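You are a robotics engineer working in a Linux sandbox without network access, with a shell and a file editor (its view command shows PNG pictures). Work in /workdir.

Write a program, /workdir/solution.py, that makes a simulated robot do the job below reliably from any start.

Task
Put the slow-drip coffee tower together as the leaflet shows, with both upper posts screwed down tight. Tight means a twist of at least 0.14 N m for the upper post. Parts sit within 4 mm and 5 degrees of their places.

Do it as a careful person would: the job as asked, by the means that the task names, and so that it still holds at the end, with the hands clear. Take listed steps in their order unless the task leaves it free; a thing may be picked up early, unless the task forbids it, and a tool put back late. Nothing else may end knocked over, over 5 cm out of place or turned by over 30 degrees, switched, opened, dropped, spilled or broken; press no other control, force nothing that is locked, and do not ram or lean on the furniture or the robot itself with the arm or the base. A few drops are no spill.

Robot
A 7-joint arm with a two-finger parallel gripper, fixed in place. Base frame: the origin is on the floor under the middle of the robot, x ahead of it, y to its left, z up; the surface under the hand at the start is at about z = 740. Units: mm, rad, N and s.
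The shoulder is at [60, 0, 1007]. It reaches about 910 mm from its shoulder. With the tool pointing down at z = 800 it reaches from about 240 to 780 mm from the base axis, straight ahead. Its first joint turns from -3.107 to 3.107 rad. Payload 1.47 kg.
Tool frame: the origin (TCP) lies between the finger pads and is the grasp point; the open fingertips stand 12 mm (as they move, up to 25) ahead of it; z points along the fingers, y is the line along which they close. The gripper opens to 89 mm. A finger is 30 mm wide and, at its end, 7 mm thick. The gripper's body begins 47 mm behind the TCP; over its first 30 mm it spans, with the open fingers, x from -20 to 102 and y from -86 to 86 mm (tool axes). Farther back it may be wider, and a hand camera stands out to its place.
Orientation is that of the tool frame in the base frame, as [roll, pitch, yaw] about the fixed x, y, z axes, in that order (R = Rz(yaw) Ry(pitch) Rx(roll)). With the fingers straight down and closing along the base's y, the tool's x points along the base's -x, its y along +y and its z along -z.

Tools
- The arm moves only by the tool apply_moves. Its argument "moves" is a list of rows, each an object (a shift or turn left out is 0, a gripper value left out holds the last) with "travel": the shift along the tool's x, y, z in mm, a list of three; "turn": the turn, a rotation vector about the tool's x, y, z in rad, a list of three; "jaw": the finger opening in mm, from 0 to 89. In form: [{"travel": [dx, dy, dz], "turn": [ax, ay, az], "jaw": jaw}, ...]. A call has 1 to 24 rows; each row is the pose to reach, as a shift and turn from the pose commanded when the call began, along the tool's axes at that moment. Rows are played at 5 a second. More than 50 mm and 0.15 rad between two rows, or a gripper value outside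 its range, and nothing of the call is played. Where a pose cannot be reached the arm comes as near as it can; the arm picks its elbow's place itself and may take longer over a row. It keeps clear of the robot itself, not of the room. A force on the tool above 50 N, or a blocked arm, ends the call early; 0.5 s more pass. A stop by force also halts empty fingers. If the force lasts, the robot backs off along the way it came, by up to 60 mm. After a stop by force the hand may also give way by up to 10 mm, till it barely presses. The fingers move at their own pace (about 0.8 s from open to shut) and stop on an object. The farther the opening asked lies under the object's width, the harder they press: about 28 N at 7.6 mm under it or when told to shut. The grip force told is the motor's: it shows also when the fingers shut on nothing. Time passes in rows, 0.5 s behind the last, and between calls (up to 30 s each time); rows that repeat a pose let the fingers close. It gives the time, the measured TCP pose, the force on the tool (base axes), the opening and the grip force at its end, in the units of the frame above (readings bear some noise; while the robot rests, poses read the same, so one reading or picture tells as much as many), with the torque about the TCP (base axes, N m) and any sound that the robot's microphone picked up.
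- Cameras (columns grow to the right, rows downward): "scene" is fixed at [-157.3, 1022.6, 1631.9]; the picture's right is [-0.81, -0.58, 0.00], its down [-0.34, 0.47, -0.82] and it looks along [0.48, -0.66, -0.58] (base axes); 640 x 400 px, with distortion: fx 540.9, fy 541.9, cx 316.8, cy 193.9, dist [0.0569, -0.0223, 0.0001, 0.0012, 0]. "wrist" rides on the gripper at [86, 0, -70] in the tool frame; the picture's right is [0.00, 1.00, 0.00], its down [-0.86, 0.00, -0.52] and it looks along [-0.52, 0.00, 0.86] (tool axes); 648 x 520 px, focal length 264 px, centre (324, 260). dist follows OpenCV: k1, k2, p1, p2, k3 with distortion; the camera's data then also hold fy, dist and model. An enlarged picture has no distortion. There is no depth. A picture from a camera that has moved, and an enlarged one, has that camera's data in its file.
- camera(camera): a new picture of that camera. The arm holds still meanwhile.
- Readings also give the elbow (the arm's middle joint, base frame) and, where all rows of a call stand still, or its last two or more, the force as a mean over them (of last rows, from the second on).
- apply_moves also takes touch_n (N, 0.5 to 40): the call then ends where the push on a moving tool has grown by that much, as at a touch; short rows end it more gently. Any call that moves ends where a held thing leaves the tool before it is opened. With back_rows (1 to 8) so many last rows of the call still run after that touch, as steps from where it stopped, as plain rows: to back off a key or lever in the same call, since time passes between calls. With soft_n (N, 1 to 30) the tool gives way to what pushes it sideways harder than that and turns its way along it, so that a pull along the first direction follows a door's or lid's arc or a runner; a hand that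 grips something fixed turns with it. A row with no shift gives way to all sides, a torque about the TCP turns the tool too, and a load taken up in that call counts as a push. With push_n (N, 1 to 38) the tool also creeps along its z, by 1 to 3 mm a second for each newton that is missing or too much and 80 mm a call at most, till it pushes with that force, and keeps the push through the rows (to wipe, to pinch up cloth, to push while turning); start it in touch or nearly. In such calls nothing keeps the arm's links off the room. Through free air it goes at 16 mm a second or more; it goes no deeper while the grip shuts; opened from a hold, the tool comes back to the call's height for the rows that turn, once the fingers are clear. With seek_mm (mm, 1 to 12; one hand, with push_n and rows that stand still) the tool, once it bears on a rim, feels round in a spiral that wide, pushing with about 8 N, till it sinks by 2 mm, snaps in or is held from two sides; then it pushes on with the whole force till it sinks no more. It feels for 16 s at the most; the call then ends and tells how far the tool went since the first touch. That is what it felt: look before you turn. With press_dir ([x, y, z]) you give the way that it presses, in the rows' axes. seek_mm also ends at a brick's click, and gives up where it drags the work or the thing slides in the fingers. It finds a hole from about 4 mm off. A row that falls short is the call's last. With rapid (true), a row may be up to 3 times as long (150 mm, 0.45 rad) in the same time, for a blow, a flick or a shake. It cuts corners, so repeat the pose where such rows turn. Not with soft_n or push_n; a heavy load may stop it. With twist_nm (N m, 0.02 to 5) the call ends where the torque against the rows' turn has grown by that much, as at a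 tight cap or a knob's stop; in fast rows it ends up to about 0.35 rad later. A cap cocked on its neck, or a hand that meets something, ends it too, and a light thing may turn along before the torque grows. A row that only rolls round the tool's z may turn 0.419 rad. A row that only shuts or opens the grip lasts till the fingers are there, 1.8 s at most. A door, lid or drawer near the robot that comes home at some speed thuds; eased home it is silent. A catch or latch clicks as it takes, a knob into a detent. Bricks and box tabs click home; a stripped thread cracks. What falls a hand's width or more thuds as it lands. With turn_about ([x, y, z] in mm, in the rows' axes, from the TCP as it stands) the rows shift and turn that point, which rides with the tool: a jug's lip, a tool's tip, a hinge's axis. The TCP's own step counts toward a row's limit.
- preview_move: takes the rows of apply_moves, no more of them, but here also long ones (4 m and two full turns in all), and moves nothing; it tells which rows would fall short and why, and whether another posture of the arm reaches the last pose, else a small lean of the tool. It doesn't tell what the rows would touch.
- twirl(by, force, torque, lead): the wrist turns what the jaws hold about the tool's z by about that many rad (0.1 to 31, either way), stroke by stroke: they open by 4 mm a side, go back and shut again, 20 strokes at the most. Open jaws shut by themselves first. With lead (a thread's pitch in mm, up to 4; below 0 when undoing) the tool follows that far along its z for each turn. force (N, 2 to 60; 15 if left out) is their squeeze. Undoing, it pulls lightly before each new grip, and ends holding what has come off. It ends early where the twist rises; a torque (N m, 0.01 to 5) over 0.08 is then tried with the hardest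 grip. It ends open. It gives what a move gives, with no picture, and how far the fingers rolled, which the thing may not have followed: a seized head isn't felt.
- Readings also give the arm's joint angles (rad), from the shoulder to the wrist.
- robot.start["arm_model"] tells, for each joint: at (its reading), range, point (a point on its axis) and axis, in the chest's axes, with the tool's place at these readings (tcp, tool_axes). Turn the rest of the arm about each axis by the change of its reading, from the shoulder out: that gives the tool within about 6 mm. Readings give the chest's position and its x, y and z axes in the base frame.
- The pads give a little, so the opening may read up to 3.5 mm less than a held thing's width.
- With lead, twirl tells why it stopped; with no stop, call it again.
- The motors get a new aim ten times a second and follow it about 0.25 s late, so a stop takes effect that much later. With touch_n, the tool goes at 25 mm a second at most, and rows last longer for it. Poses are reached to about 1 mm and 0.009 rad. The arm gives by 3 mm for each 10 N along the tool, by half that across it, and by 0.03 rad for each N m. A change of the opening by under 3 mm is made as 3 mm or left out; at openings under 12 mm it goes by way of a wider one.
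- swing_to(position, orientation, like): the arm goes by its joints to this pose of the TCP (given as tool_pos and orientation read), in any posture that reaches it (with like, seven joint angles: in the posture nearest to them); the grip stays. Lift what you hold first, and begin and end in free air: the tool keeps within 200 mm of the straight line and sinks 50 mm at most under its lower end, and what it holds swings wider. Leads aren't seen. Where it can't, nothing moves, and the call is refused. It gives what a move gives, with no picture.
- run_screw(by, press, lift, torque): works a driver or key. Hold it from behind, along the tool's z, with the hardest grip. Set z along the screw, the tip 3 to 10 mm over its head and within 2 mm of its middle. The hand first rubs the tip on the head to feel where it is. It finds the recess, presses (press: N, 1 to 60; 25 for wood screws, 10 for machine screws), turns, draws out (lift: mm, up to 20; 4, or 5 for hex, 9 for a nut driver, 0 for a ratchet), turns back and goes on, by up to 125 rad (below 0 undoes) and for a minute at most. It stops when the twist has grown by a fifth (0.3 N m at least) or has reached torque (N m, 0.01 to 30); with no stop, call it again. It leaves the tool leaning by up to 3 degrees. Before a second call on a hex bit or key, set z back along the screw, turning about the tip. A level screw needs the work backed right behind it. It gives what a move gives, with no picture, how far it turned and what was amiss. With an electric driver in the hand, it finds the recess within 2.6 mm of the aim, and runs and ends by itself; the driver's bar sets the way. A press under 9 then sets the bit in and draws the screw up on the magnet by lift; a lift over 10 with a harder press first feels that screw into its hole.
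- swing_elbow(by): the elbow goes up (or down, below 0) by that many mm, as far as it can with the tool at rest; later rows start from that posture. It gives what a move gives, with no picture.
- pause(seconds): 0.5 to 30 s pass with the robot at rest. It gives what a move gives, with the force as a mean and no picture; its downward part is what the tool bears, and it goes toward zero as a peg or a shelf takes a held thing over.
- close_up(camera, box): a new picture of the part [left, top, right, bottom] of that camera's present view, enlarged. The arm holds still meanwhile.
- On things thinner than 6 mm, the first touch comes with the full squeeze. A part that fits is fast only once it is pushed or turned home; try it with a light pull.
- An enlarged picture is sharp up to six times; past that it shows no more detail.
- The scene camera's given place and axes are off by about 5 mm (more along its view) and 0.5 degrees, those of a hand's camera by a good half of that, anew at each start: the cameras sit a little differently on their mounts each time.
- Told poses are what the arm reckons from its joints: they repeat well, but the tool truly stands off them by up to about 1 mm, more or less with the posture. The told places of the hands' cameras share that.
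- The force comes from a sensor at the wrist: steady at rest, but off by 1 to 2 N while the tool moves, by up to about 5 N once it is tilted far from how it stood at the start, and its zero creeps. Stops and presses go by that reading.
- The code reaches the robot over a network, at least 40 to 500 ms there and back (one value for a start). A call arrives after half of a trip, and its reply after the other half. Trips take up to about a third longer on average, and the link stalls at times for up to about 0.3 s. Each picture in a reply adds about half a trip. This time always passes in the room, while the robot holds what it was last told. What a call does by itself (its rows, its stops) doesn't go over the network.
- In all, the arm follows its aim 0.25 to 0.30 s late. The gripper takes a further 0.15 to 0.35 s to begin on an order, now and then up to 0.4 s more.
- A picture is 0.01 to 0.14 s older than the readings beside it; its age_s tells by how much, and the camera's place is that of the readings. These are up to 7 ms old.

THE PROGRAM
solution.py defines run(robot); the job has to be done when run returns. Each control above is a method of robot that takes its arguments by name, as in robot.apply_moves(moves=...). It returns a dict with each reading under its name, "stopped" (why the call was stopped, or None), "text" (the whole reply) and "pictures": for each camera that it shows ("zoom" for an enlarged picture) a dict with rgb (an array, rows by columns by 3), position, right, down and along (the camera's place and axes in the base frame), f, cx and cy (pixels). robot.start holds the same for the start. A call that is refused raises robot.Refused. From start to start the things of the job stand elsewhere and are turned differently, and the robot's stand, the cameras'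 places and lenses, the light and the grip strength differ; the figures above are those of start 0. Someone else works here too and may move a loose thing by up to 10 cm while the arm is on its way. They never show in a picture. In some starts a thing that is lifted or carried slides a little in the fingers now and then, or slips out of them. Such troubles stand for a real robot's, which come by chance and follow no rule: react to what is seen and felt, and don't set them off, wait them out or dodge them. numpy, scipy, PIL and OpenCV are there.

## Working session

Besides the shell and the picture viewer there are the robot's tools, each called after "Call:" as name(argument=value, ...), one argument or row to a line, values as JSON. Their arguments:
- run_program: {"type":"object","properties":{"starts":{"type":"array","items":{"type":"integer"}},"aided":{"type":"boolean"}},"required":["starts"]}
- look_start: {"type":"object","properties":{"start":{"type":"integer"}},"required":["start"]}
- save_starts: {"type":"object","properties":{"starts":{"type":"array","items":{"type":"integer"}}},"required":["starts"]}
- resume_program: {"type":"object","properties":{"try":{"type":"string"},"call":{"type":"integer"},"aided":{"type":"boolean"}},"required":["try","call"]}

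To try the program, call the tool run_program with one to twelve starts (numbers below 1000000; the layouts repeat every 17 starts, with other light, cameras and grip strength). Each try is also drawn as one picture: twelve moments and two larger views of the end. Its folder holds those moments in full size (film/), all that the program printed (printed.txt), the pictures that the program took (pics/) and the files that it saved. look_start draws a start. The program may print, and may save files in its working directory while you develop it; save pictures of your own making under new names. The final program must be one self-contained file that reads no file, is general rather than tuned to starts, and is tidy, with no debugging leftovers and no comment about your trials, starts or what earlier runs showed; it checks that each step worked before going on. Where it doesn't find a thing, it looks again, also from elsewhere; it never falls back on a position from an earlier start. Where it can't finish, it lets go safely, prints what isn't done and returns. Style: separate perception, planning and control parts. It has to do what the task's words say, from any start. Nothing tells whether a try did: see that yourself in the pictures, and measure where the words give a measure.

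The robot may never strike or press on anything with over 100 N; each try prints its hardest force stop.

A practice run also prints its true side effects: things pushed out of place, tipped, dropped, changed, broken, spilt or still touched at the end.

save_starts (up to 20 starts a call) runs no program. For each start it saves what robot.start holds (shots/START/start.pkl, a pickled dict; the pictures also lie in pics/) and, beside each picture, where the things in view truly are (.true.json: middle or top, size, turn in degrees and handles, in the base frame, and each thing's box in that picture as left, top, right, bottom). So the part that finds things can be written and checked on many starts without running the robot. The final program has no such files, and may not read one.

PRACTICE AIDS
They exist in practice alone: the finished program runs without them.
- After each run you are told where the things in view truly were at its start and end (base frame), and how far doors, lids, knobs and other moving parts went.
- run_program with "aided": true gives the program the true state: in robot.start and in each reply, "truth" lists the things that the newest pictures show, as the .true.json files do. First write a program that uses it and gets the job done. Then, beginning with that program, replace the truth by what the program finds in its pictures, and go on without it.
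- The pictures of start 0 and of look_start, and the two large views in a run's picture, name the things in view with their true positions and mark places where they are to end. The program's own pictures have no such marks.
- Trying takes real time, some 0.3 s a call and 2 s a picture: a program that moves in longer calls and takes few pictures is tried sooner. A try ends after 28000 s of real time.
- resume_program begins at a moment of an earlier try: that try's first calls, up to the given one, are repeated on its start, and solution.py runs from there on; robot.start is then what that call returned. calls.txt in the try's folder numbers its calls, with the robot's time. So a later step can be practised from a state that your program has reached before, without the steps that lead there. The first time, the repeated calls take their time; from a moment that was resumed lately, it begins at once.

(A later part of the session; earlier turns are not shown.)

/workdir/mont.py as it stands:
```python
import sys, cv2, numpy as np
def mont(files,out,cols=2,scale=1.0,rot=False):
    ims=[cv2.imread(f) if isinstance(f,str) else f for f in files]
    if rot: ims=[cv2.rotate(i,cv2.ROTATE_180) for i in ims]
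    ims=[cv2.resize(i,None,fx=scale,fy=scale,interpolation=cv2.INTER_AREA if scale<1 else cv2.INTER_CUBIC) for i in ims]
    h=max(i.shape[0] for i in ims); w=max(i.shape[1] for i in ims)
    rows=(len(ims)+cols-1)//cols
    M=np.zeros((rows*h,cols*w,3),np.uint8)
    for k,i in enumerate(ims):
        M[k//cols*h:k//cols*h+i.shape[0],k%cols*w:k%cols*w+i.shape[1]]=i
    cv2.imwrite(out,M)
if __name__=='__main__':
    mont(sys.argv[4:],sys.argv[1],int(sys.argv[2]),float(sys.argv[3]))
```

Call:
run_program(
  starts=[2,3,4,5,6,8,9,10,11,12,13,14],
  aided=true,
)

```text
start 2: the program ran to its end; ended at 65 s after 45 calls; force stops 0; side effects: none; picture: runs/008_start2/film.png
truly, at the start (base frame, mm): tower base middle [607.0, 177.0, 793.0], turned -27.0 degrees; drip server middle [490.0, 377.0, 772.0], turned -76.0 degrees; server funnel middle [475.0, 461.0, 759.0], turned -157.0 degrees; grounds cylinder middle [637.0, 450.0, 786.0], turned -90.0 degrees; drip spreader middle [594.0, 634.0, 753.0], turned -81.0 degrees; drip valve middle [567.0, 413.0, 767.0], turned -75.0 degrees; water globe middle [637.0, 365.0, 790.0], turned -90.0 degrees; globe lid middle [443.0, 574.0, 755.0], turned 1.0 degrees; post finial middle [554.0, 490.0, 762.0], turned 22.0 degrees; tower shelf middle [710.0, 450.0, 762.0], turned -90.0 degrees; drip server middle [497.0, -65.0, 772.0], turned -90.0 degrees; server funnel middle [497.0, -150.0, 759.0], turned -90.0 degrees; grounds cylinder middle [637.0, -150.0, 786.0], turned -90.0 degrees; drip spreader middle [497.0, -235.0, 763.0], turned -90.0 degrees; drip valve middle [624.0, -87.0, 767.0], turned -81.0 degrees; water globe middle [623.0, 28.0, 774.0], turned 174.0 degrees
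truly, at the end (base frame, mm): tower base middle [607.0, 177.0, 793.0], turned -27.0 degrees; drip server middle [490.0, 377.0, 772.0], turned -76.0 degrees; server funnel middle [475.0, 461.0, 759.0], turned -157.0 degrees; grounds cylinder middle [637.0, 450.0, 786.0], turned -90.0 degrees; drip spreader middle [594.0, 634.0, 753.0], turned -81.0 degrees; drip valve middle [567.0, 413.0, 767.0], turned -75.0 degrees; water globe middle [637.0, 365.0, 790.0], turned -90.0 degrees; globe lid middle [443.0, 574.0, 755.0], turned 1.0 degrees; post finial middle [554.0, 490.0, 762.0], turned 22.0 degrees; tower shelf middle [710.0, 450.0, 762.0], turned -90.0 degrees; drip server middle [497.0, -65.0, 772.0], turned -90.0 degrees; server funnel middle [497.0, -150.0, 759.0], turned -90.0 degrees; grounds cylinder middle [637.0, -150.0, 786.0], turned -90.0 degrees; drip spreader middle [497.0, -235.0, 763.0], turned -90.0 degrees; drip valve middle [624.0, -87.0, 767.0], turned -81.0 degrees; water globe middle [623.0, 28.0, 774.0], turned 174.0 degrees

start 3: the program ran to its end; ended at 46 s after 45 calls; force stops 0; side effects: none; picture: runs/008_start3/film.png
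truly, at the start (base frame, mm): tower base middle [520.0, 134.0, 793.0], turned 11.0 degrees; drip server middle [341.0, 309.0, 768.0], turned -98.0 degrees; server funnel middle [457.0, 378.0, 759.0], turned 109.0 degrees; grounds cylinder middle [537.0, 400.0, 786.0], turned -90.0 degrees; drip spreader middle [490.0, 507.0, 763.0], turned -165.0 degrees; drip valve middle [312.0, 382.0, 757.0], turned 88.0 degrees; water globe middle [537.0, 315.0, 790.0], turned -90.0 degrees; globe lid middle [335.0, 540.0, 754.0], turned -136.0 degrees; post finial middle [503.0, 574.0, 752.0], turned 102.0 degrees; tower shelf middle [610.0, 400.0, 762.0], turned -90.0 degrees; drip server middle [374.0, -60.0, 770.0], turned 154.0 degrees; server funnel middle [414.0, -373.0, 749.0], turned 156.0 degrees; grounds cylinder middle [403.0, -204.0, 784.0], turned 38.0 degrees; drip spreader middle [450.0, -285.0, 763.0], turned 41.0 degrees; drip valve middle [558.0, -12.0, 757.0], turned -70.0 degrees; water globe middle [537.0, -115.0, 790.0], turned -90.0 degrees
truly, at the end (base frame, mm): tower base middle [520.0, 134.0, 793.0], turned 11.0 degrees; drip server middle [341.0, 309.0, 768.0], turned -98.0 degrees; server funnel middle [457.0, 378.0, 759.0], turned 109.0 degrees; grounds cylinder middle [537.0, 400.0, 786.0], turned -90.0 degrees; drip spreader middle [490.0, 507.0, 763.0], turned -165.0 degrees; drip valve middle [312.0, 382.0, 757.0], turned 88.0 degrees; water globe middle [537.0, 315.0, 790.0], turned -90.0 degrees; globe lid middle [335.0, 540.0, 754.0], turned -136.0 degrees; post finial middle [503.0, 574.0, 752.0], turned 102.0 degrees; tower shelf middle [610.0, 400.0, 762.0], turned -90.0 degrees; drip server middle [374.0, -60.0, 770.0], turned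 154.0 degrees; server funnel middle [414.0, -373.0, 749.0], turned 156.0 degrees; grounds cylinder middle [403.0, -204.0, 784.0], turned 38.0 degrees; drip spreader middle [450.0, -285.0, 763.0], turned 41.0 degrees; drip valve middle [558.0, -12.0, 757.0], turned -70.0 degrees; water globe middle [537.0, -115.0, 790.0], turned -90.0 degrees

start 4: the program ran to its end; ended at 47 s after 45 calls; force stops 0; side effects: none; picture: runs/008_start4/film.png
truly, at the start (base frame, mm): tower base middle [487.0, 326.0, 793.0], turned -132.0 degrees; drip server middle [136.0, 384.0, 762.0], turned -177.0 degrees; server funnel middle [65.0, 463.0, 749.0], turned 163.0 degrees; grounds cylinder middle [244.0, 585.0, 786.0], turned -47.0 degrees; drip spreader middle [59.0, 651.0, 753.0], turned -135.0 degrees; drip valve middle [6.0, 506.0, 757.0], turned 62.0 degrees; water globe middle [303.0, 523.0, 790.0], turned -47.0 degrees; globe lid middle [197.0, 516.0, 764.0], turned 135.0 degrees; post finial middle [96.0, 550.0, 762.0], turned 25.0 degrees; tower shelf middle [298.0, 635.0, 762.0], turned -47.0 degrees; drip server middle [470.0, 149.0, 772.0], turned 165.0 degrees; server funnel middle [595.0, 37.0, 759.0], turned -139.0 degrees; grounds cylinder middle [663.0, 168.0, 786.0], turned -45.0 degrees; drip spreader middle [763.0, 68.0, 759.0], turned 152.0 degrees; drip valve middle [587.0, 161.0, 767.0], turned 57.0 degrees; water globe middle [602.0, 228.0, 790.0], turned -45.0 degrees
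truly, at the end (base frame, mm): tower base middle [487.0, 326.0, 793.0], turned -132.0 degrees; drip server middle [136.0, 384.0, 762.0], turned -177.0 degrees; server funnel middle [65.0, 463.0, 749.0], turned 163.0 degrees; grounds cylinder middle [244.0, 585.0, 786.0], turned -47.0 degrees; drip spreader middle [59.0, 651.0, 753.0], turned -135.0 degrees; drip valve middle [6.0, 506.0, 757.0], turned 62.0 degrees; water globe middle [303.0, 523.0, 790.0], turned -47.0 degrees; globe lid middle [197.0, 516.0, 764.0], turned 135.0 degrees; post finial middle [96.0, 550.0, 762.0], turned 25.0 degrees; tower shelf middle [298.0, 635.0, 762.0], turned -47.0 degrees; drip server middle [470.0, 149.0, 772.0], turned 165.0 degrees; server funnel middle [595.0, 37.0, 759.0], turned -139.0 degrees; grounds cylinder middle [663.0, 168.0, 786.0], turned -45.0 degrees; drip spreader middle [763.0, 68.0, 759.0], turned 152.0 degrees; drip valve middle [587.0, 161.0, 767.0], turned 57.0 degrees; water globe middle [602.0, 228.0, 790.0], turned -45.0 degrees

start 5: the program ran to its end; ended at 52 s after 45 calls; force stops 0; side effects: none; picture: runs/008_start5/film.png
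truly, at the start (base frame, mm): tower base middle [377.0, 433.0, 793.0], turned 38.0 degrees; drip server middle [13.0, 501.0, 762.0], turned -142.0 degrees; server funnel middle [92.0, 449.0, 749.0], turned 77.0 degrees; grounds cylinder middle [170.0, 671.0, 786.0], turned -42.0 degrees; drip spreader middle [0.0, 690.0, 760.0], turned 159.0 degrees; drip valve middle [147.0, 609.0, 767.0], turned -4.0 degrees; water globe middle [233.0, 614.0, 790.0], turned -42.0 degrees; globe lid middle [-42.0, 578.0, 754.0], turned -153.0 degrees; post finial middle [104.0, 664.0, 762.0], turned 140.0 degrees; tower shelf middle [219.0, 725.0, 762.0], turned -42.0 degrees; drip server middle [433.0, 199.0, 772.0], turned -45.0 degrees; server funnel middle [493.0, 139.0, 759.0], turned -45.0 degrees; grounds cylinder middle [752.0, 170.0, 774.0], turned 136.0 degrees; drip spreader middle [573.0, 54.0, 763.0], turned -30.0 degrees; drip valve middle [426.0, 279.0, 757.0], turned 5.0 degrees; water globe middle [457.0, 338.0, 766.0], turned 49.0 degrees
truly, at the end (base frame, mm): tower base middle [377.0, 433.0, 793.0], turned 38.0 degrees; drip server middle [13.0, 501.0, 762.0], turned -142.0 degrees; server funnel middle [92.0, 449.0, 749.0], turned 77.0 degrees; grounds cylinder middle [170.0, 671.0, 786.0], turned -42.0 degrees; drip spreader middle [0.0, 690.0, 760.0], turned 159.0 degrees; drip valve middle [147.0, 609.0, 767.0], turned -4.0 degrees; water globe middle [233.0, 614.0, 790.0], turned -42.0 degrees; globe lid middle [-42.0, 578.0, 754.0], turned -153.0 degrees; post finial middle [104.0, 664.0, 762.0], turned 140.0 degrees; tower shelf middle [219.0, 725.0, 762.0], turned -42.0 degrees; drip server middle [433.0, 199.0, 772.0], turned -45.0 degrees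; server funnel middle [493.0, 139.0, 759.0], turned -45.0 degrees; grounds cylinder middle [752.0, 170.0, 774.0], turned 136.0 degrees; drip spreader middle [573.0, 54.0, 763.0], turned -30.0 degrees; drip valve middle [426.0, 279.0, 757.0], turned 5.0 degrees; water globe middle [457.0, 338.0, 766.0], turned 49.0 degrees

start 6: the program ran to its end; ended at 56 s after 45 calls; force stops 0; side effects: none; picture: runs/008_start6/film.png
truly, at the start (base frame, mm): tower base middle [455.0, 458.0, 793.0], turned 43.0 degrees; drip server middle [199.0, 504.0, 772.0], turned -45.0 degrees; server funnel middle [139.0, 564.0, 759.0], turned -45.0 degrees; grounds cylinder middle [238.0, 663.0, 786.0], turned -45.0 degrees; drip spreader middle [119.0, 647.0, 763.0], turned -146.0 degrees; drip valve middle [130.0, 465.0, 757.0], turned -96.0 degrees; water globe middle [396.0, 520.0, 766.0], turned -171.0 degrees; globe lid middle [189.0, 613.0, 764.0], turned -45.0 degrees; post finial middle [24.0, 664.0, 752.0], turned -65.0 degrees; tower shelf middle [290.0, 714.0, 762.0], turned -45.0 degrees; drip server middle [503.0, 200.0, 772.0], turned -45.0 degrees; server funnel middle [643.0, 92.0, 759.0], turned 16.0 degrees; grounds cylinder middle [662.0, 239.0, 786.0], turned -45.0 degrees; drip spreader middle [735.0, 65.0, 753.0], turned 33.0 degrees; drip valve middle [469.0, 265.0, 757.0], turned -22.0 degrees; water globe middle [602.0, 299.0, 790.0], turned -45.0 degrees
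truly, at the end (base frame, mm): tower base middle [455.0, 458.0, 793.0], turned 43.0 degrees; drip server middle [199.0, 504.0, 772.0], turned -45.0 degrees; server funnel middle [139.0, 564.0, 759.0], turned -45.0 degrees; grounds cylinder middle [238.0, 663.0, 786.0], turned -45.0 degrees; drip spreader middle [119.0, 647.0, 763.0], turned -146.0 degrees; drip valve middle [130.0, 465.0, 757.0], turned -96.0 degrees; water globe middle [396.0, 520.0, 766.0], turned -171.0 degrees; globe lid middle [189.0, 613.0, 764.0], turned -45.0 degrees; post finial middle [24.0, 664.0, 752.0], turned -65.0 degrees; tower shelf middle [290.0, 714.0, 762.0], turned -45.0 degrees; drip server middle [503.0, 200.0, 772.0], turned -45.0 degrees; server funnel middle [643.0, 92.0, 759.0], turned 16.0 degrees; grounds cylinder middle [662.0, 239.0, 786.0], turned -45.0 degrees; drip spreader middle [735.0, 65.0, 753.0], turned 33.0 degrees; drip valve middle [469.0, 265.0, 757.0], turned -22.0 degrees; water globe middle [602.0, 299.0, 790.0], turned -45.0 degrees

start 8: the program ran to its end; ended at 46 s after 45 calls; force stops 0; side effects: none; picture: runs/008_start8/film.png
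truly, at the start (base frame, mm): tower base middle [460.0, 407.0, 793.0], turned -105.0 degrees; drip server middle [179.0, 496.0, 772.0], turned 138.0 degrees; server funnel middle [27.0, 521.0, 750.0], turned 3.0 degrees; grounds cylinder middle [203.0, 627.0, 786.0], turned -45.0 degrees; drip spreader middle [39.0, 614.0, 763.0], turned 45.0 degrees; drip valve middle [94.0, 450.0, 757.0], turned 65.0 degrees; water globe middle [263.0, 567.0, 790.0], turned -45.0 degrees; globe lid middle [153.0, 578.0, 764.0], turned -45.0 degrees; post finial middle [46.0, 706.0, 752.0], turned 83.0 degrees; tower shelf middle [254.0, 679.0, 762.0], turned -45.0 degrees; drip server middle [468.0, 164.0, 772.0], turned -45.0 degrees; server funnel middle [528.0, 104.0, 759.0], turned -45.0 degrees; grounds cylinder middle [719.0, 53.0, 774.0], turned 94.0 degrees; drip spreader middle [607.0, 52.0, 763.0], turned 111.0 degrees; drip valve middle [518.0, 214.0, 769.0], turned -45.0 degrees; water globe middle [567.0, 263.0, 790.0], turned -45.0 degrees
truly, at the end (base frame, mm): tower base middle [460.0, 407.0, 793.0], turned -105.0 degrees; drip server middle [179.0, 496.0, 772.0], turned 138.0 degrees; server funnel middle [27.0, 521.0, 750.0], turned 3.0 degrees; grounds cylinder middle [203.0, 627.0, 786.0], turned -45.0 degrees; drip spreader middle [39.0, 614.0, 763.0], turned 45.0 degrees; drip valve middle [94.0, 450.0, 757.0], turned 65.0 degrees; water globe middle [263.0, 567.0, 790.0], turned -45.0 degrees; globe lid middle [153.0, 578.0, 764.0], turned -45.0 degrees; post finial middle [46.0, 706.0, 752.0], turned 83.0 degrees; tower shelf middle [254.0, 679.0, 762.0], turned -45.0 degrees; drip server middle [468.0, 164.0, 772.0], turned -45.0 degrees; server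 funnel middle [528.0, 104.0, 759.0], turned -45.0 degrees; grounds cylinder middle [719.0, 53.0, 774.0], turned 94.0 degrees; drip spreader middle [607.0, 52.0, 763.0], turned 111.0 degrees; drip valve middle [518.0, 214.0, 769.0], turned -45.0 degrees; water globe middle [567.0, 263.0, 790.0], turned -45.0 degrees

start 9: the program ran to its end; ended at 63 s after 45 calls; force stops 0; side effects: none; picture: runs/008_start9/film.png
truly, at the start (base frame, mm): tower base middle [304.0, 388.0, 793.0], turned -127.0 degrees; drip server middle [93.0, 468.0, 772.0], turned -45.0 degrees; server funnel middle [-71.0, 519.0, 749.0], turned 124.0 degrees; grounds cylinder middle [132.0, 627.0, 786.0], turned -45.0 degrees; drip spreader middle [51.0, 774.0, 753.0], turned 144.0 degrees; drip valve middle [41.0, 419.0, 757.0], turned 144.0 degrees; water globe middle [192.0, 567.0, 790.0], turned -45.0 degrees; globe lid middle [-91.0, 608.0, 759.0], turned -95.0 degrees; post finial middle [-9.0, 620.0, 762.0], turned -46.0 degrees; tower shelf middle [184.0, 679.0, 762.0], turned -45.0 degrees; drip server middle [347.0, 142.0, 769.0], turned 86.0 degrees; server funnel middle [457.0, 104.0, 759.0], turned -45.0 degrees; grounds cylinder middle [634.0, 35.0, 774.0], turned 140.0 degrees; drip spreader middle [518.0, 44.0, 763.0], turned -45.0 degrees; drip valve middle [445.0, 187.0, 767.0], turned -36.0 degrees; water globe middle [446.0, 311.0, 767.0], turned 52.0 degrees
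truly, at the end (base frame, mm): tower base middle [304.0, 388.0, 793.0], turned -127.0 degrees; drip server middle [93.0, 468.0, 772.0], turned -45.0 degrees; server funnel middle [-71.0, 519.0, 749.0], turned 124.0 degrees; grounds cylinder middle [132.0, 627.0, 786.0], turned -45.0 degrees; drip spreader middle [51.0, 774.0, 753.0], turned 144.0 degrees; drip valve middle [41.0, 419.0, 757.0], turned 144.0 degrees; water globe middle [192.0, 567.0, 790.0], turned -45.0 degrees; globe lid middle [-91.0, 608.0, 759.0], turned -95.0 degrees; post finial middle [-9.0, 620.0, 762.0], turned -46.0 degrees; tower shelf middle [184.0, 679.0, 762.0], turned -45.0 degrees; drip server middle [347.0, 142.0, 769.0], turned 86.0 degrees; server funnel middle [457.0, 104.0, 759.0], turned -45.0 degrees; grounds cylinder middle [634.0, 35.0, 774.0], turned 140.0 degrees; drip spreader middle [518.0, 44.0, 763.0], turned -45.0 degrees; drip valve middle [445.0, 187.0, 767.0], turned -36.0 degrees; water globe middle [446.0, 311.0, 767.0], turned 52.0 degrees

start 10: the program ran to its end; ended at 56 s after 45 calls; force stops 0; side effects: none; picture: runs/008_start10/film.png
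truly, at the start (base frame, mm): tower base middle [456.0, 415.0, 793.0], turned -131.0 degrees; drip server middle [200.0, 436.0, 770.0], turned 140.0 degrees; server funnel middle [109.0, 491.0, 749.0], turned 41.0 degrees; grounds cylinder middle [273.0, 627.0, 786.0], turned -45.0 degrees; drip spreader middle [57.0, 622.0, 753.0], turned 70.0 degrees; drip valve middle [284.0, 518.0, 769.0], turned -45.0 degrees; water globe middle [334.0, 567.0, 790.0], turned -45.0 degrees; globe lid middle [224.0, 578.0, 764.0], turned -45.0 degrees; post finial middle [191.0, 618.0, 762.0], turned 97.0 degrees; tower shelf middle [325.0, 679.0, 762.0], turned -45.0 degrees; drip server middle [521.0, 159.0, 772.0], turned -127.0 degrees; server funnel middle [599.0, 106.0, 759.0], turned -54.0 degrees; grounds cylinder middle [835.0, 44.0, 762.0], turned -142.0 degrees; drip spreader middle [790.0, 62.0, 753.0], turned 110.0 degrees; drip valve middle [469.0, 255.0, 757.0], turned -74.0 degrees; water globe middle [661.0, 175.0, 777.0], turned -152.0 degrees
truly, at the end (base frame, mm): tower base middle [456.0, 415.0, 793.0], turned -131.0 degrees; drip server middle [200.0, 436.0, 770.0], turned 140.0 degrees; server funnel middle [109.0, 491.0, 749.0], turned 41.0 degrees; grounds cylinder middle [273.0, 627.0, 786.0], turned -45.0 degrees; drip spreader middle [57.0, 622.0, 753.0], turned 70.0 degrees; drip valve middle [284.0, 518.0, 769.0], turned -45.0 degrees; water globe middle [334.0, 567.0, 790.0], turned -45.0 degrees; globe lid middle [224.0, 578.0, 764.0], turned -45.0 degrees; post finial middle [191.0, 618.0, 762.0], turned 97.0 degrees; tower shelf middle [325.0, 679.0, 762.0], turned -45.0 degrees; drip server middle [521.0, 159.0, 772.0], turned -127.0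 degrees; server funnel middle [599.0, 106.0, 759.0], turned -54.0 degrees; grounds cylinder middle [835.0, 44.0, 762.0], turned -142.0 degrees; drip spreader middle [790.0, 62.0, 753.0], turned 110.0 degrees; drip valve middle [469.0, 255.0, 757.0], turned -74.0 degrees; water globe middle [661.0, 175.0, 777.0], turned -152.0 degrees

start 11: the program ran to its end; ended at 48 s after 45 calls; force stops 0; side effects: none; picture: runs/008_start11/film.png
truly, at the start (base frame, mm): tower base middle [470.0, 111.0, 793.0], turned -94.0 degrees; drip server middle [347.0, 315.0, 772.0], turned -90.0 degrees; server funnel middle [280.0, 438.0, 749.0], turned -72.0 degrees; grounds cylinder middle [487.0, 400.0, 786.0], turned -90.0 degrees; drip spreader middle [442.0, 548.0, 753.0], turned 100.0 degrees; drip valve middle [364.0, 372.0, 767.0], turned 92.0 degrees; water globe middle [487.0, 315.0, 790.0], turned -90.0 degrees; globe lid middle [417.0, 400.0, 764.0], turned -90.0 degrees; post finial middle [372.0, 505.0, 762.0], turned -107.0 degrees; tower shelf middle [560.0, 400.0, 762.0], turned -90.0 degrees; drip server middle [347.0, -115.0, 772.0], turned -90.0 degrees; server funnel middle [458.0, -371.0, 749.0], turned 161.0 degrees; grounds cylinder middle [516.0, -139.0, 774.0], turned 3.0 degrees; drip spreader middle [389.0, -271.0, 763.0], turned 68.0 degrees; drip valve middle [497.0, -91.0, 767.0], turned -24.0 degrees; water globe middle [358.0, -18.0, 774.0], turned -61.0 degrees
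truly, at the end (base frame, mm): tower base middle [470.0, 111.0, 793.0], turned -94.0 degrees; drip server middle [347.0, 315.0, 772.0], turned -90.0 degrees; server funnel middle [280.0, 438.0, 749.0], turned -72.0 degrees; grounds cylinder middle [487.0, 400.0, 786.0], turned -90.0 degrees; drip spreader middle [442.0, 548.0, 753.0], turned 100.0 degrees; drip valve middle [364.0, 372.0, 767.0], turned 92.0 degrees; water globe middle [487.0, 315.0, 790.0], turned -90.0 degrees; globe lid middle [417.0, 400.0, 764.0], turned -90.0 degrees; post finial middle [372.0, 505.0, 762.0], turned -107.0 degrees; tower shelf middle [560.0, 400.0, 762.0], turned -90.0 degrees; drip server middle [347.0, -115.0, 772.0], turned -90.0 degrees; server funnel middle [458.0, -371.0, 749.0], turned 161.0 degrees; grounds cylinder middle [516.0, -139.0, 774.0], turned 3.0 degrees; drip spreader middle [389.0, -271.0, 763.0], turned 68.0 degrees; drip valve middle [497.0, -91.0, 767.0], turned -24.0 degrees; water globe middle [358.0, -18.0, 774.0], turned -61.0 degrees

start 12: the program ran to its end; ended at 47 s after 45 calls; force stops 0; side effects: none; picture: runs/008_start12/film.png
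truly, at the start (base frame, mm): tower base middle [487.0, -19.0, 793.0], turned 21.0 degrees; drip server middle [331.0, 403.0, 762.0], turned -56.0 degrees; server funnel middle [358.0, 276.0, 757.0], turned 169.0 degrees; grounds cylinder middle [542.0, 282.0, 786.0], turned -92.0 degrees; drip spreader middle [489.0, 373.0, 763.0], turned -76.0 degrees; drip valve middle [345.0, 204.0, 757.0], turned -122.0 degrees; water globe middle [504.0, 206.0, 784.0], turned 90.0 degrees; globe lid middle [472.0, 284.0, 764.0], turned -92.0 degrees; post finial middle [398.0, 484.0, 752.0], turned 101.0 degrees; tower shelf middle [615.0, 280.0, 762.0], turned -92.0 degrees; drip server middle [395.0, -154.0, 768.0], turned -106.0 degrees; server funnel middle [397.0, -374.0, 759.0], turned -1.0 degrees; grounds cylinder middle [537.0, -300.0, 786.0], turned -90.0 degrees; drip spreader middle [431.0, -470.0, 753.0], turned 119.0 degrees; drip valve middle [509.0, -152.0, 757.0], turned -145.0 degrees; water globe middle [537.0, -215.0, 790.0], turned -90.0 degrees
truly, at the end (base frame, mm): tower base middle [487.0, -19.0, 793.0], turned 21.0 degrees; drip server middle [331.0, 403.0, 762.0], turned -56.0 degrees; server funnel middle [358.0, 276.0, 757.0], turned 169.0 degrees; grounds cylinder middle [542.0, 282.0, 786.0], turned -92.0 degrees; drip spreader middle [489.0, 373.0, 763.0], turned -76.0 degrees; drip valve middle [345.0, 204.0, 757.0], turned -122.0 degrees; water globe middle [504.0, 206.0, 784.0], turned 90.0 degrees; globe lid middle [472.0, 284.0, 764.0], turned -92.0 degrees; post finial middle [398.0, 484.0, 752.0], turned 101.0 degrees; tower shelf middle [615.0, 280.0, 762.0], turned -92.0 degrees; drip server middle [395.0, -154.0, 768.0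], turned -106.0 degrees; server funnel middle [397.0, -374.0, 759.0], turned -1.0 degrees; grounds cylinder middle [537.0, -300.0, 786.0], turned -90.0 degrees; drip spreader middle [431.0, -470.0, 753.0], turned 119.0 degrees; drip valve middle [509.0, -152.0, 757.0], turned -145.0 degrees; water globe middle [537.0, -215.0, 790.0], turned -90.0 degrees

start 13: the program ran to its end; ended at 64 s after 45 calls; force stops 0; side effects: none; picture: runs/008_start13/film.png
truly, at the start (base frame, mm): tower base middle [385.0, 467.0, 793.0], turned -40.0 degrees; drip server middle [-79.0, 609.0, 762.0], turned -136.0 degrees; server funnel middle [104.0, 588.0, 759.0], turned -150.0 degrees; grounds cylinder middle [167.0, 663.0, 786.0], turned -45.0 degrees; drip spreader middle [6.0, 699.0, 759.0], turned 153.0 degrees; drip valve middle [178.0, 553.0, 769.0], turned -45.0 degrees; water globe middle [227.0, 603.0, 790.0], turned -45.0 degrees; globe lid middle [101.0, 460.0, 759.0], turned 131.0 degrees; post finial middle [60.0, 798.0, 752.0], turned 94.0 degrees; tower shelf middle [219.0, 714.0, 762.0], turned -45.0 degrees; drip server middle [411.0, 198.0, 772.0], turned 35.0 degrees; server funnel middle [493.0, 139.0, 759.0], turned -45.0 degrees; grounds cylinder middle [631.0, 50.0, 774.0], turned -88.0 degrees; drip spreader middle [553.0, 79.0, 763.0], turned -45.0 degrees; drip valve middle [379.0, 267.0, 757.0], turned 137.0 degrees; water globe middle [532.0, 299.0, 790.0], turned -45.0 degrees
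truly, at the end (base frame, mm): tower base middle [385.0, 467.0, 793.0], turned -40.0 degrees; drip server middle [-79.0, 609.0, 762.0], turned -136.0 degrees; server funnel middle [104.0, 588.0, 759.0], turned -150.0 degrees; grounds cylinder middle [167.0, 663.0, 786.0], turned -45.0 degrees; drip spreader middle [6.0, 699.0, 759.0], turned 153.0 degrees; drip valve middle [178.0, 553.0, 769.0], turned -45.0 degrees; water globe middle [227.0, 603.0, 790.0], turned -45.0 degrees; globe lid middle [101.0, 460.0, 759.0], turned 131.0 degrees; post finial middle [60.0, 798.0, 752.0], turned 94.0 degrees; tower shelf middle [219.0, 714.0, 762.0], turned -45.0 degrees; drip server middle [411.0, 198.0, 772.0], turned 35.0 degrees; server funnel middle [493.0, 139.0, 759.0], turned -45.0 degrees; grounds cylinder middle [631.0, 50.0, 774.0], turned -88.0 degrees; drip spreader middle [553.0, 79.0, 763.0], turned -45.0 degrees; drip valve middle [379.0, 267.0, 757.0], turned 137.0 degrees; water globe middle [532.0, 299.0, 790.0], turned -45.0 degrees

start 14: the program ran to its end; ended at 53 s after 45 calls; force stops 0; side effects: none; picture: runs/008_start14/film.png
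truly, at the start (base frame, mm): tower base middle [481.0, -17.0, 793.0], turned -149.0 degrees; drip server middle [298.0, 208.0, 769.0], turned -80.0 degrees; server funnel middle [347.0, 300.0, 759.0], turned -90.0 degrees; grounds cylinder middle [487.0, 300.0, 786.0], turned -90.0 degrees; drip spreader middle [505.0, 468.0, 753.0], turned -118.0 degrees; drip valve middle [294.0, 357.0, 757.0], turned 159.0 degrees; water globe middle [487.0, 215.0, 790.0], turned -90.0 degrees; globe lid middle [417.0, 300.0, 764.0], turned -90.0 degrees; post finial middle [364.0, 458.0, 752.0], turned 136.0 degrees; tower shelf middle [560.0, 300.0, 762.0], turned -90.0 degrees; drip server middle [335.0, -194.0, 772.0], turned 125.0 degrees; server funnel middle [347.0, -300.0, 759.0], turned -90.0 degrees; grounds cylinder middle [481.0, -336.0, 784.0], turned 92.0 degrees; drip spreader middle [418.0, -369.0, 763.0], turned 142.0 degrees; drip valve middle [425.0, -251.0, 767.0], turned 153.0 degrees; water globe middle [445.0, -181.0, 784.0], turned -146.0 degrees
truly, at the end (base frame, mm): tower base middle [481.0, -17.0, 793.0], turned -149.0 degrees; drip server middle [298.0, 208.0, 769.0], turned -80.0 degrees; server funnel middle [347.0, 300.0, 759.0], turned -90.0 degrees; grounds cylinder middle [487.0, 300.0, 786.0], turned -90.0 degrees; drip spreader middle [505.0, 468.0, 753.0], turned -118.0 degrees; drip valve middle [294.0, 357.0, 757.0], turned 159.0 degrees; water globe middle [487.0, 215.0, 790.0], turned -90.0 degrees; globe lid middle [417.0, 300.0, 764.0], turned -90.0 degrees; post finial middle [364.0, 458.0, 752.0], turned 136.0 degrees; tower shelf middle [560.0, 300.0, 762.0], turned -90.0 degrees; drip server middle [335.0, -194.0, 772.0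], turned 125.0 degrees; server funnel middle [347.0, -300.0, 759.0], turned -90.0 degrees; grounds cylinder middle [481.0, -336.0, 784.0], turned 92.0 degrees; drip spreader middle [418.0, -369.0, 763.0], turned 142.0 degrees; drip valve middle [425.0, -251.0, 767.0], turned 153.0 degrees; water globe middle [445.0, -181.0, 784.0], turned -146.0 degrees
```

Call:
run_program(
  starts=[15,16],
  aided=true,
)

```text
start 15: the program ran to its end; ended at 47 s after 45 calls; force stops 0; side effects: none; picture: runs/009_start15/film.png
truly, at the start (base frame, mm): tower base middle [395.0, 422.0, 793.0], turned 74.0 degrees; drip server middle [117.0, 506.0, 772.0], turned 14.0 degrees; server funnel middle [-28.0, 551.0, 749.0], turned -65.0 degrees; grounds cylinder middle [185.0, 682.0, 775.0], turned -157.0 degrees; drip spreader middle [43.0, 630.0, 763.0], turned 99.0 degrees; drip valve middle [171.0, 466.0, 767.0], turned -2.0 degrees; water globe middle [274.0, 571.0, 790.0], turned -42.0 degrees; globe lid middle [164.0, 576.0, 764.0], turned -42.0 degrees; post finial middle [97.0, 715.0, 752.0], turned 101.0 degrees; tower shelf middle [261.0, 683.0, 762.0], turned -43.0 degrees; drip server middle [409.0, 189.0, 769.0], turned 130.0 degrees; server funnel middle [560.0, 124.0, 759.0], turned 128.0 degrees; grounds cylinder middle [627.0, 203.0, 786.0], turned -45.0 degrees; drip spreader middle [766.0, 105.0, 753.0], turned -24.0 degrees; drip valve middle [515.0, 309.0, 757.0], turned -168.0 degrees; water globe middle [567.0, 263.0, 790.0], turned -45.0 degrees
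truly, at the end (base frame, mm): tower base middle [395.0, 422.0, 793.0], turned 74.0 degrees; drip server middle [117.0, 506.0, 772.0], turned 14.0 degrees; server funnel middle [-28.0, 551.0, 749.0], turned -65.0 degrees; grounds cylinder middle [185.0, 682.0, 775.0], turned -157.0 degrees; drip spreader middle [43.0, 630.0, 763.0], turned 99.0 degrees; drip valve middle [171.0, 466.0, 767.0], turned -2.0 degrees; water globe middle [274.0, 571.0, 790.0], turned -42.0 degrees; globe lid middle [164.0, 576.0, 764.0], turned -42.0 degrees; post finial middle [97.0, 715.0, 752.0], turned 101.0 degrees; tower shelf middle [261.0, 683.0, 762.0], turned -43.0 degrees; drip server middle [409.0, 189.0, 769.0], turned 130.0 degrees; server funnel middle [560.0, 124.0, 759.0], turned 128.0 degrees; grounds cylinder middle [627.0, 203.0, 786.0], turned -45.0 degrees; drip spreader middle [766.0, 105.0, 753.0], turned -24.0 degrees; drip valve middle [515.0, 309.0, 757.0], turned -168.0 degrees; water globe middle [567.0, 263.0, 790.0], turned -45.0 degrees

start 16: the program ran to its end; ended at 60 s after 45 calls; force stops 0; side effects: none; picture: runs/009_start16/film.png
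truly, at the start (base frame, mm): tower base middle [418.0, 403.0, 793.0], turned -138.0 degrees; drip server middle [223.0, 425.0, 772.0], turned 96.0 degrees; server funnel middle [122.0, 472.0, 759.0], turned -125.0 degrees; grounds cylinder middle [238.0, 592.0, 786.0], turned -45.0 degrees; drip spreader middle [31.0, 587.0, 758.0], turned -15.0 degrees; drip valve middle [236.0, 512.0, 767.0], turned -140.0 degrees; water globe middle [298.0, 532.0, 790.0], turned -45.0 degrees; globe lid middle [189.0, 542.0, 764.0], turned -45.0 degrees; post finial middle [174.0, 606.0, 762.0], turned 149.0 degrees; tower shelf middle [290.0, 644.0, 762.0], turned -45.0 degrees; drip server middle [462.0, 110.0, 769.0], turned -180.0 degrees; server funnel middle [637.0, 60.0, 759.0], turned -70.0 degrees; grounds cylinder middle [602.0, 137.0, 784.0], turned 127.0 degrees; drip spreader middle [752.0, 59.0, 760.0], turned 89.0 degrees; drip valve middle [454.0, 217.0, 757.0], turned -179.0 degrees; water globe middle [608.0, 233.0, 790.0], turned -45.0 degrees
truly, at the end (base frame, mm): tower base middle [418.0, 403.0, 793.0], turned -138.0 degrees; drip server middle [223.0, 425.0, 772.0], turned 96.0 degrees; server funnel middle [122.0, 472.0, 759.0], turned -125.0 degrees; grounds cylinder middle [238.0, 592.0, 786.0], turned -45.0 degrees; drip spreader middle [31.0, 587.0, 758.0], turned -15.0 degrees; drip valve middle [236.0, 512.0, 767.0], turned -140.0 degrees; water globe middle [298.0, 532.0, 790.0], turned -45.0 degrees; globe lid middle [189.0, 542.0, 764.0], turned -45.0 degrees; post finial middle [174.0, 606.0, 762.0], turned 149.0 degrees; tower shelf middle [290.0, 644.0, 762.0], turned -45.0 degrees; drip server middle [462.0, 110.0, 769.0], turned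 -180.0 degrees; server funnel middle [637.0, 60.0, 759.0], turned -70.0 degrees; grounds cylinder middle [602.0, 137.0, 784.0], turned 127.0 degrees; drip spreader middle [752.0, 59.0, 760.0], turned 89.0 degrees; drip valve middle [454.0, 217.0, 757.0], turned -179.0 degrees; water globe middle [608.0, 233.0, 790.0], turned -45.0 degrees
```

```bash
cd /workdir && mkdir -p data && for d in runs/00[789]_start*; do s=${d##*start}; cp $d/views.pkl data/v$s.pkl; done
python3 - <<'EOF'
import pickle,cv2
from mont import mont
for side in 'LR':
    ims=[]
    for s in range(17):
        d=dict(pickle.load(open(f'data/v{s}.pkl','rb'))[0]); im=d[side+'2']['rgb'][30:490,30:620,::-1].copy()
        cv2.putText(im,side+str(s),(5,25),0,0.9,(255,255,255),2); ims.append(im)
    mont(ims,f'tmp/{side}.png',5,0.66)
EOF
```

```text
(no output)
```

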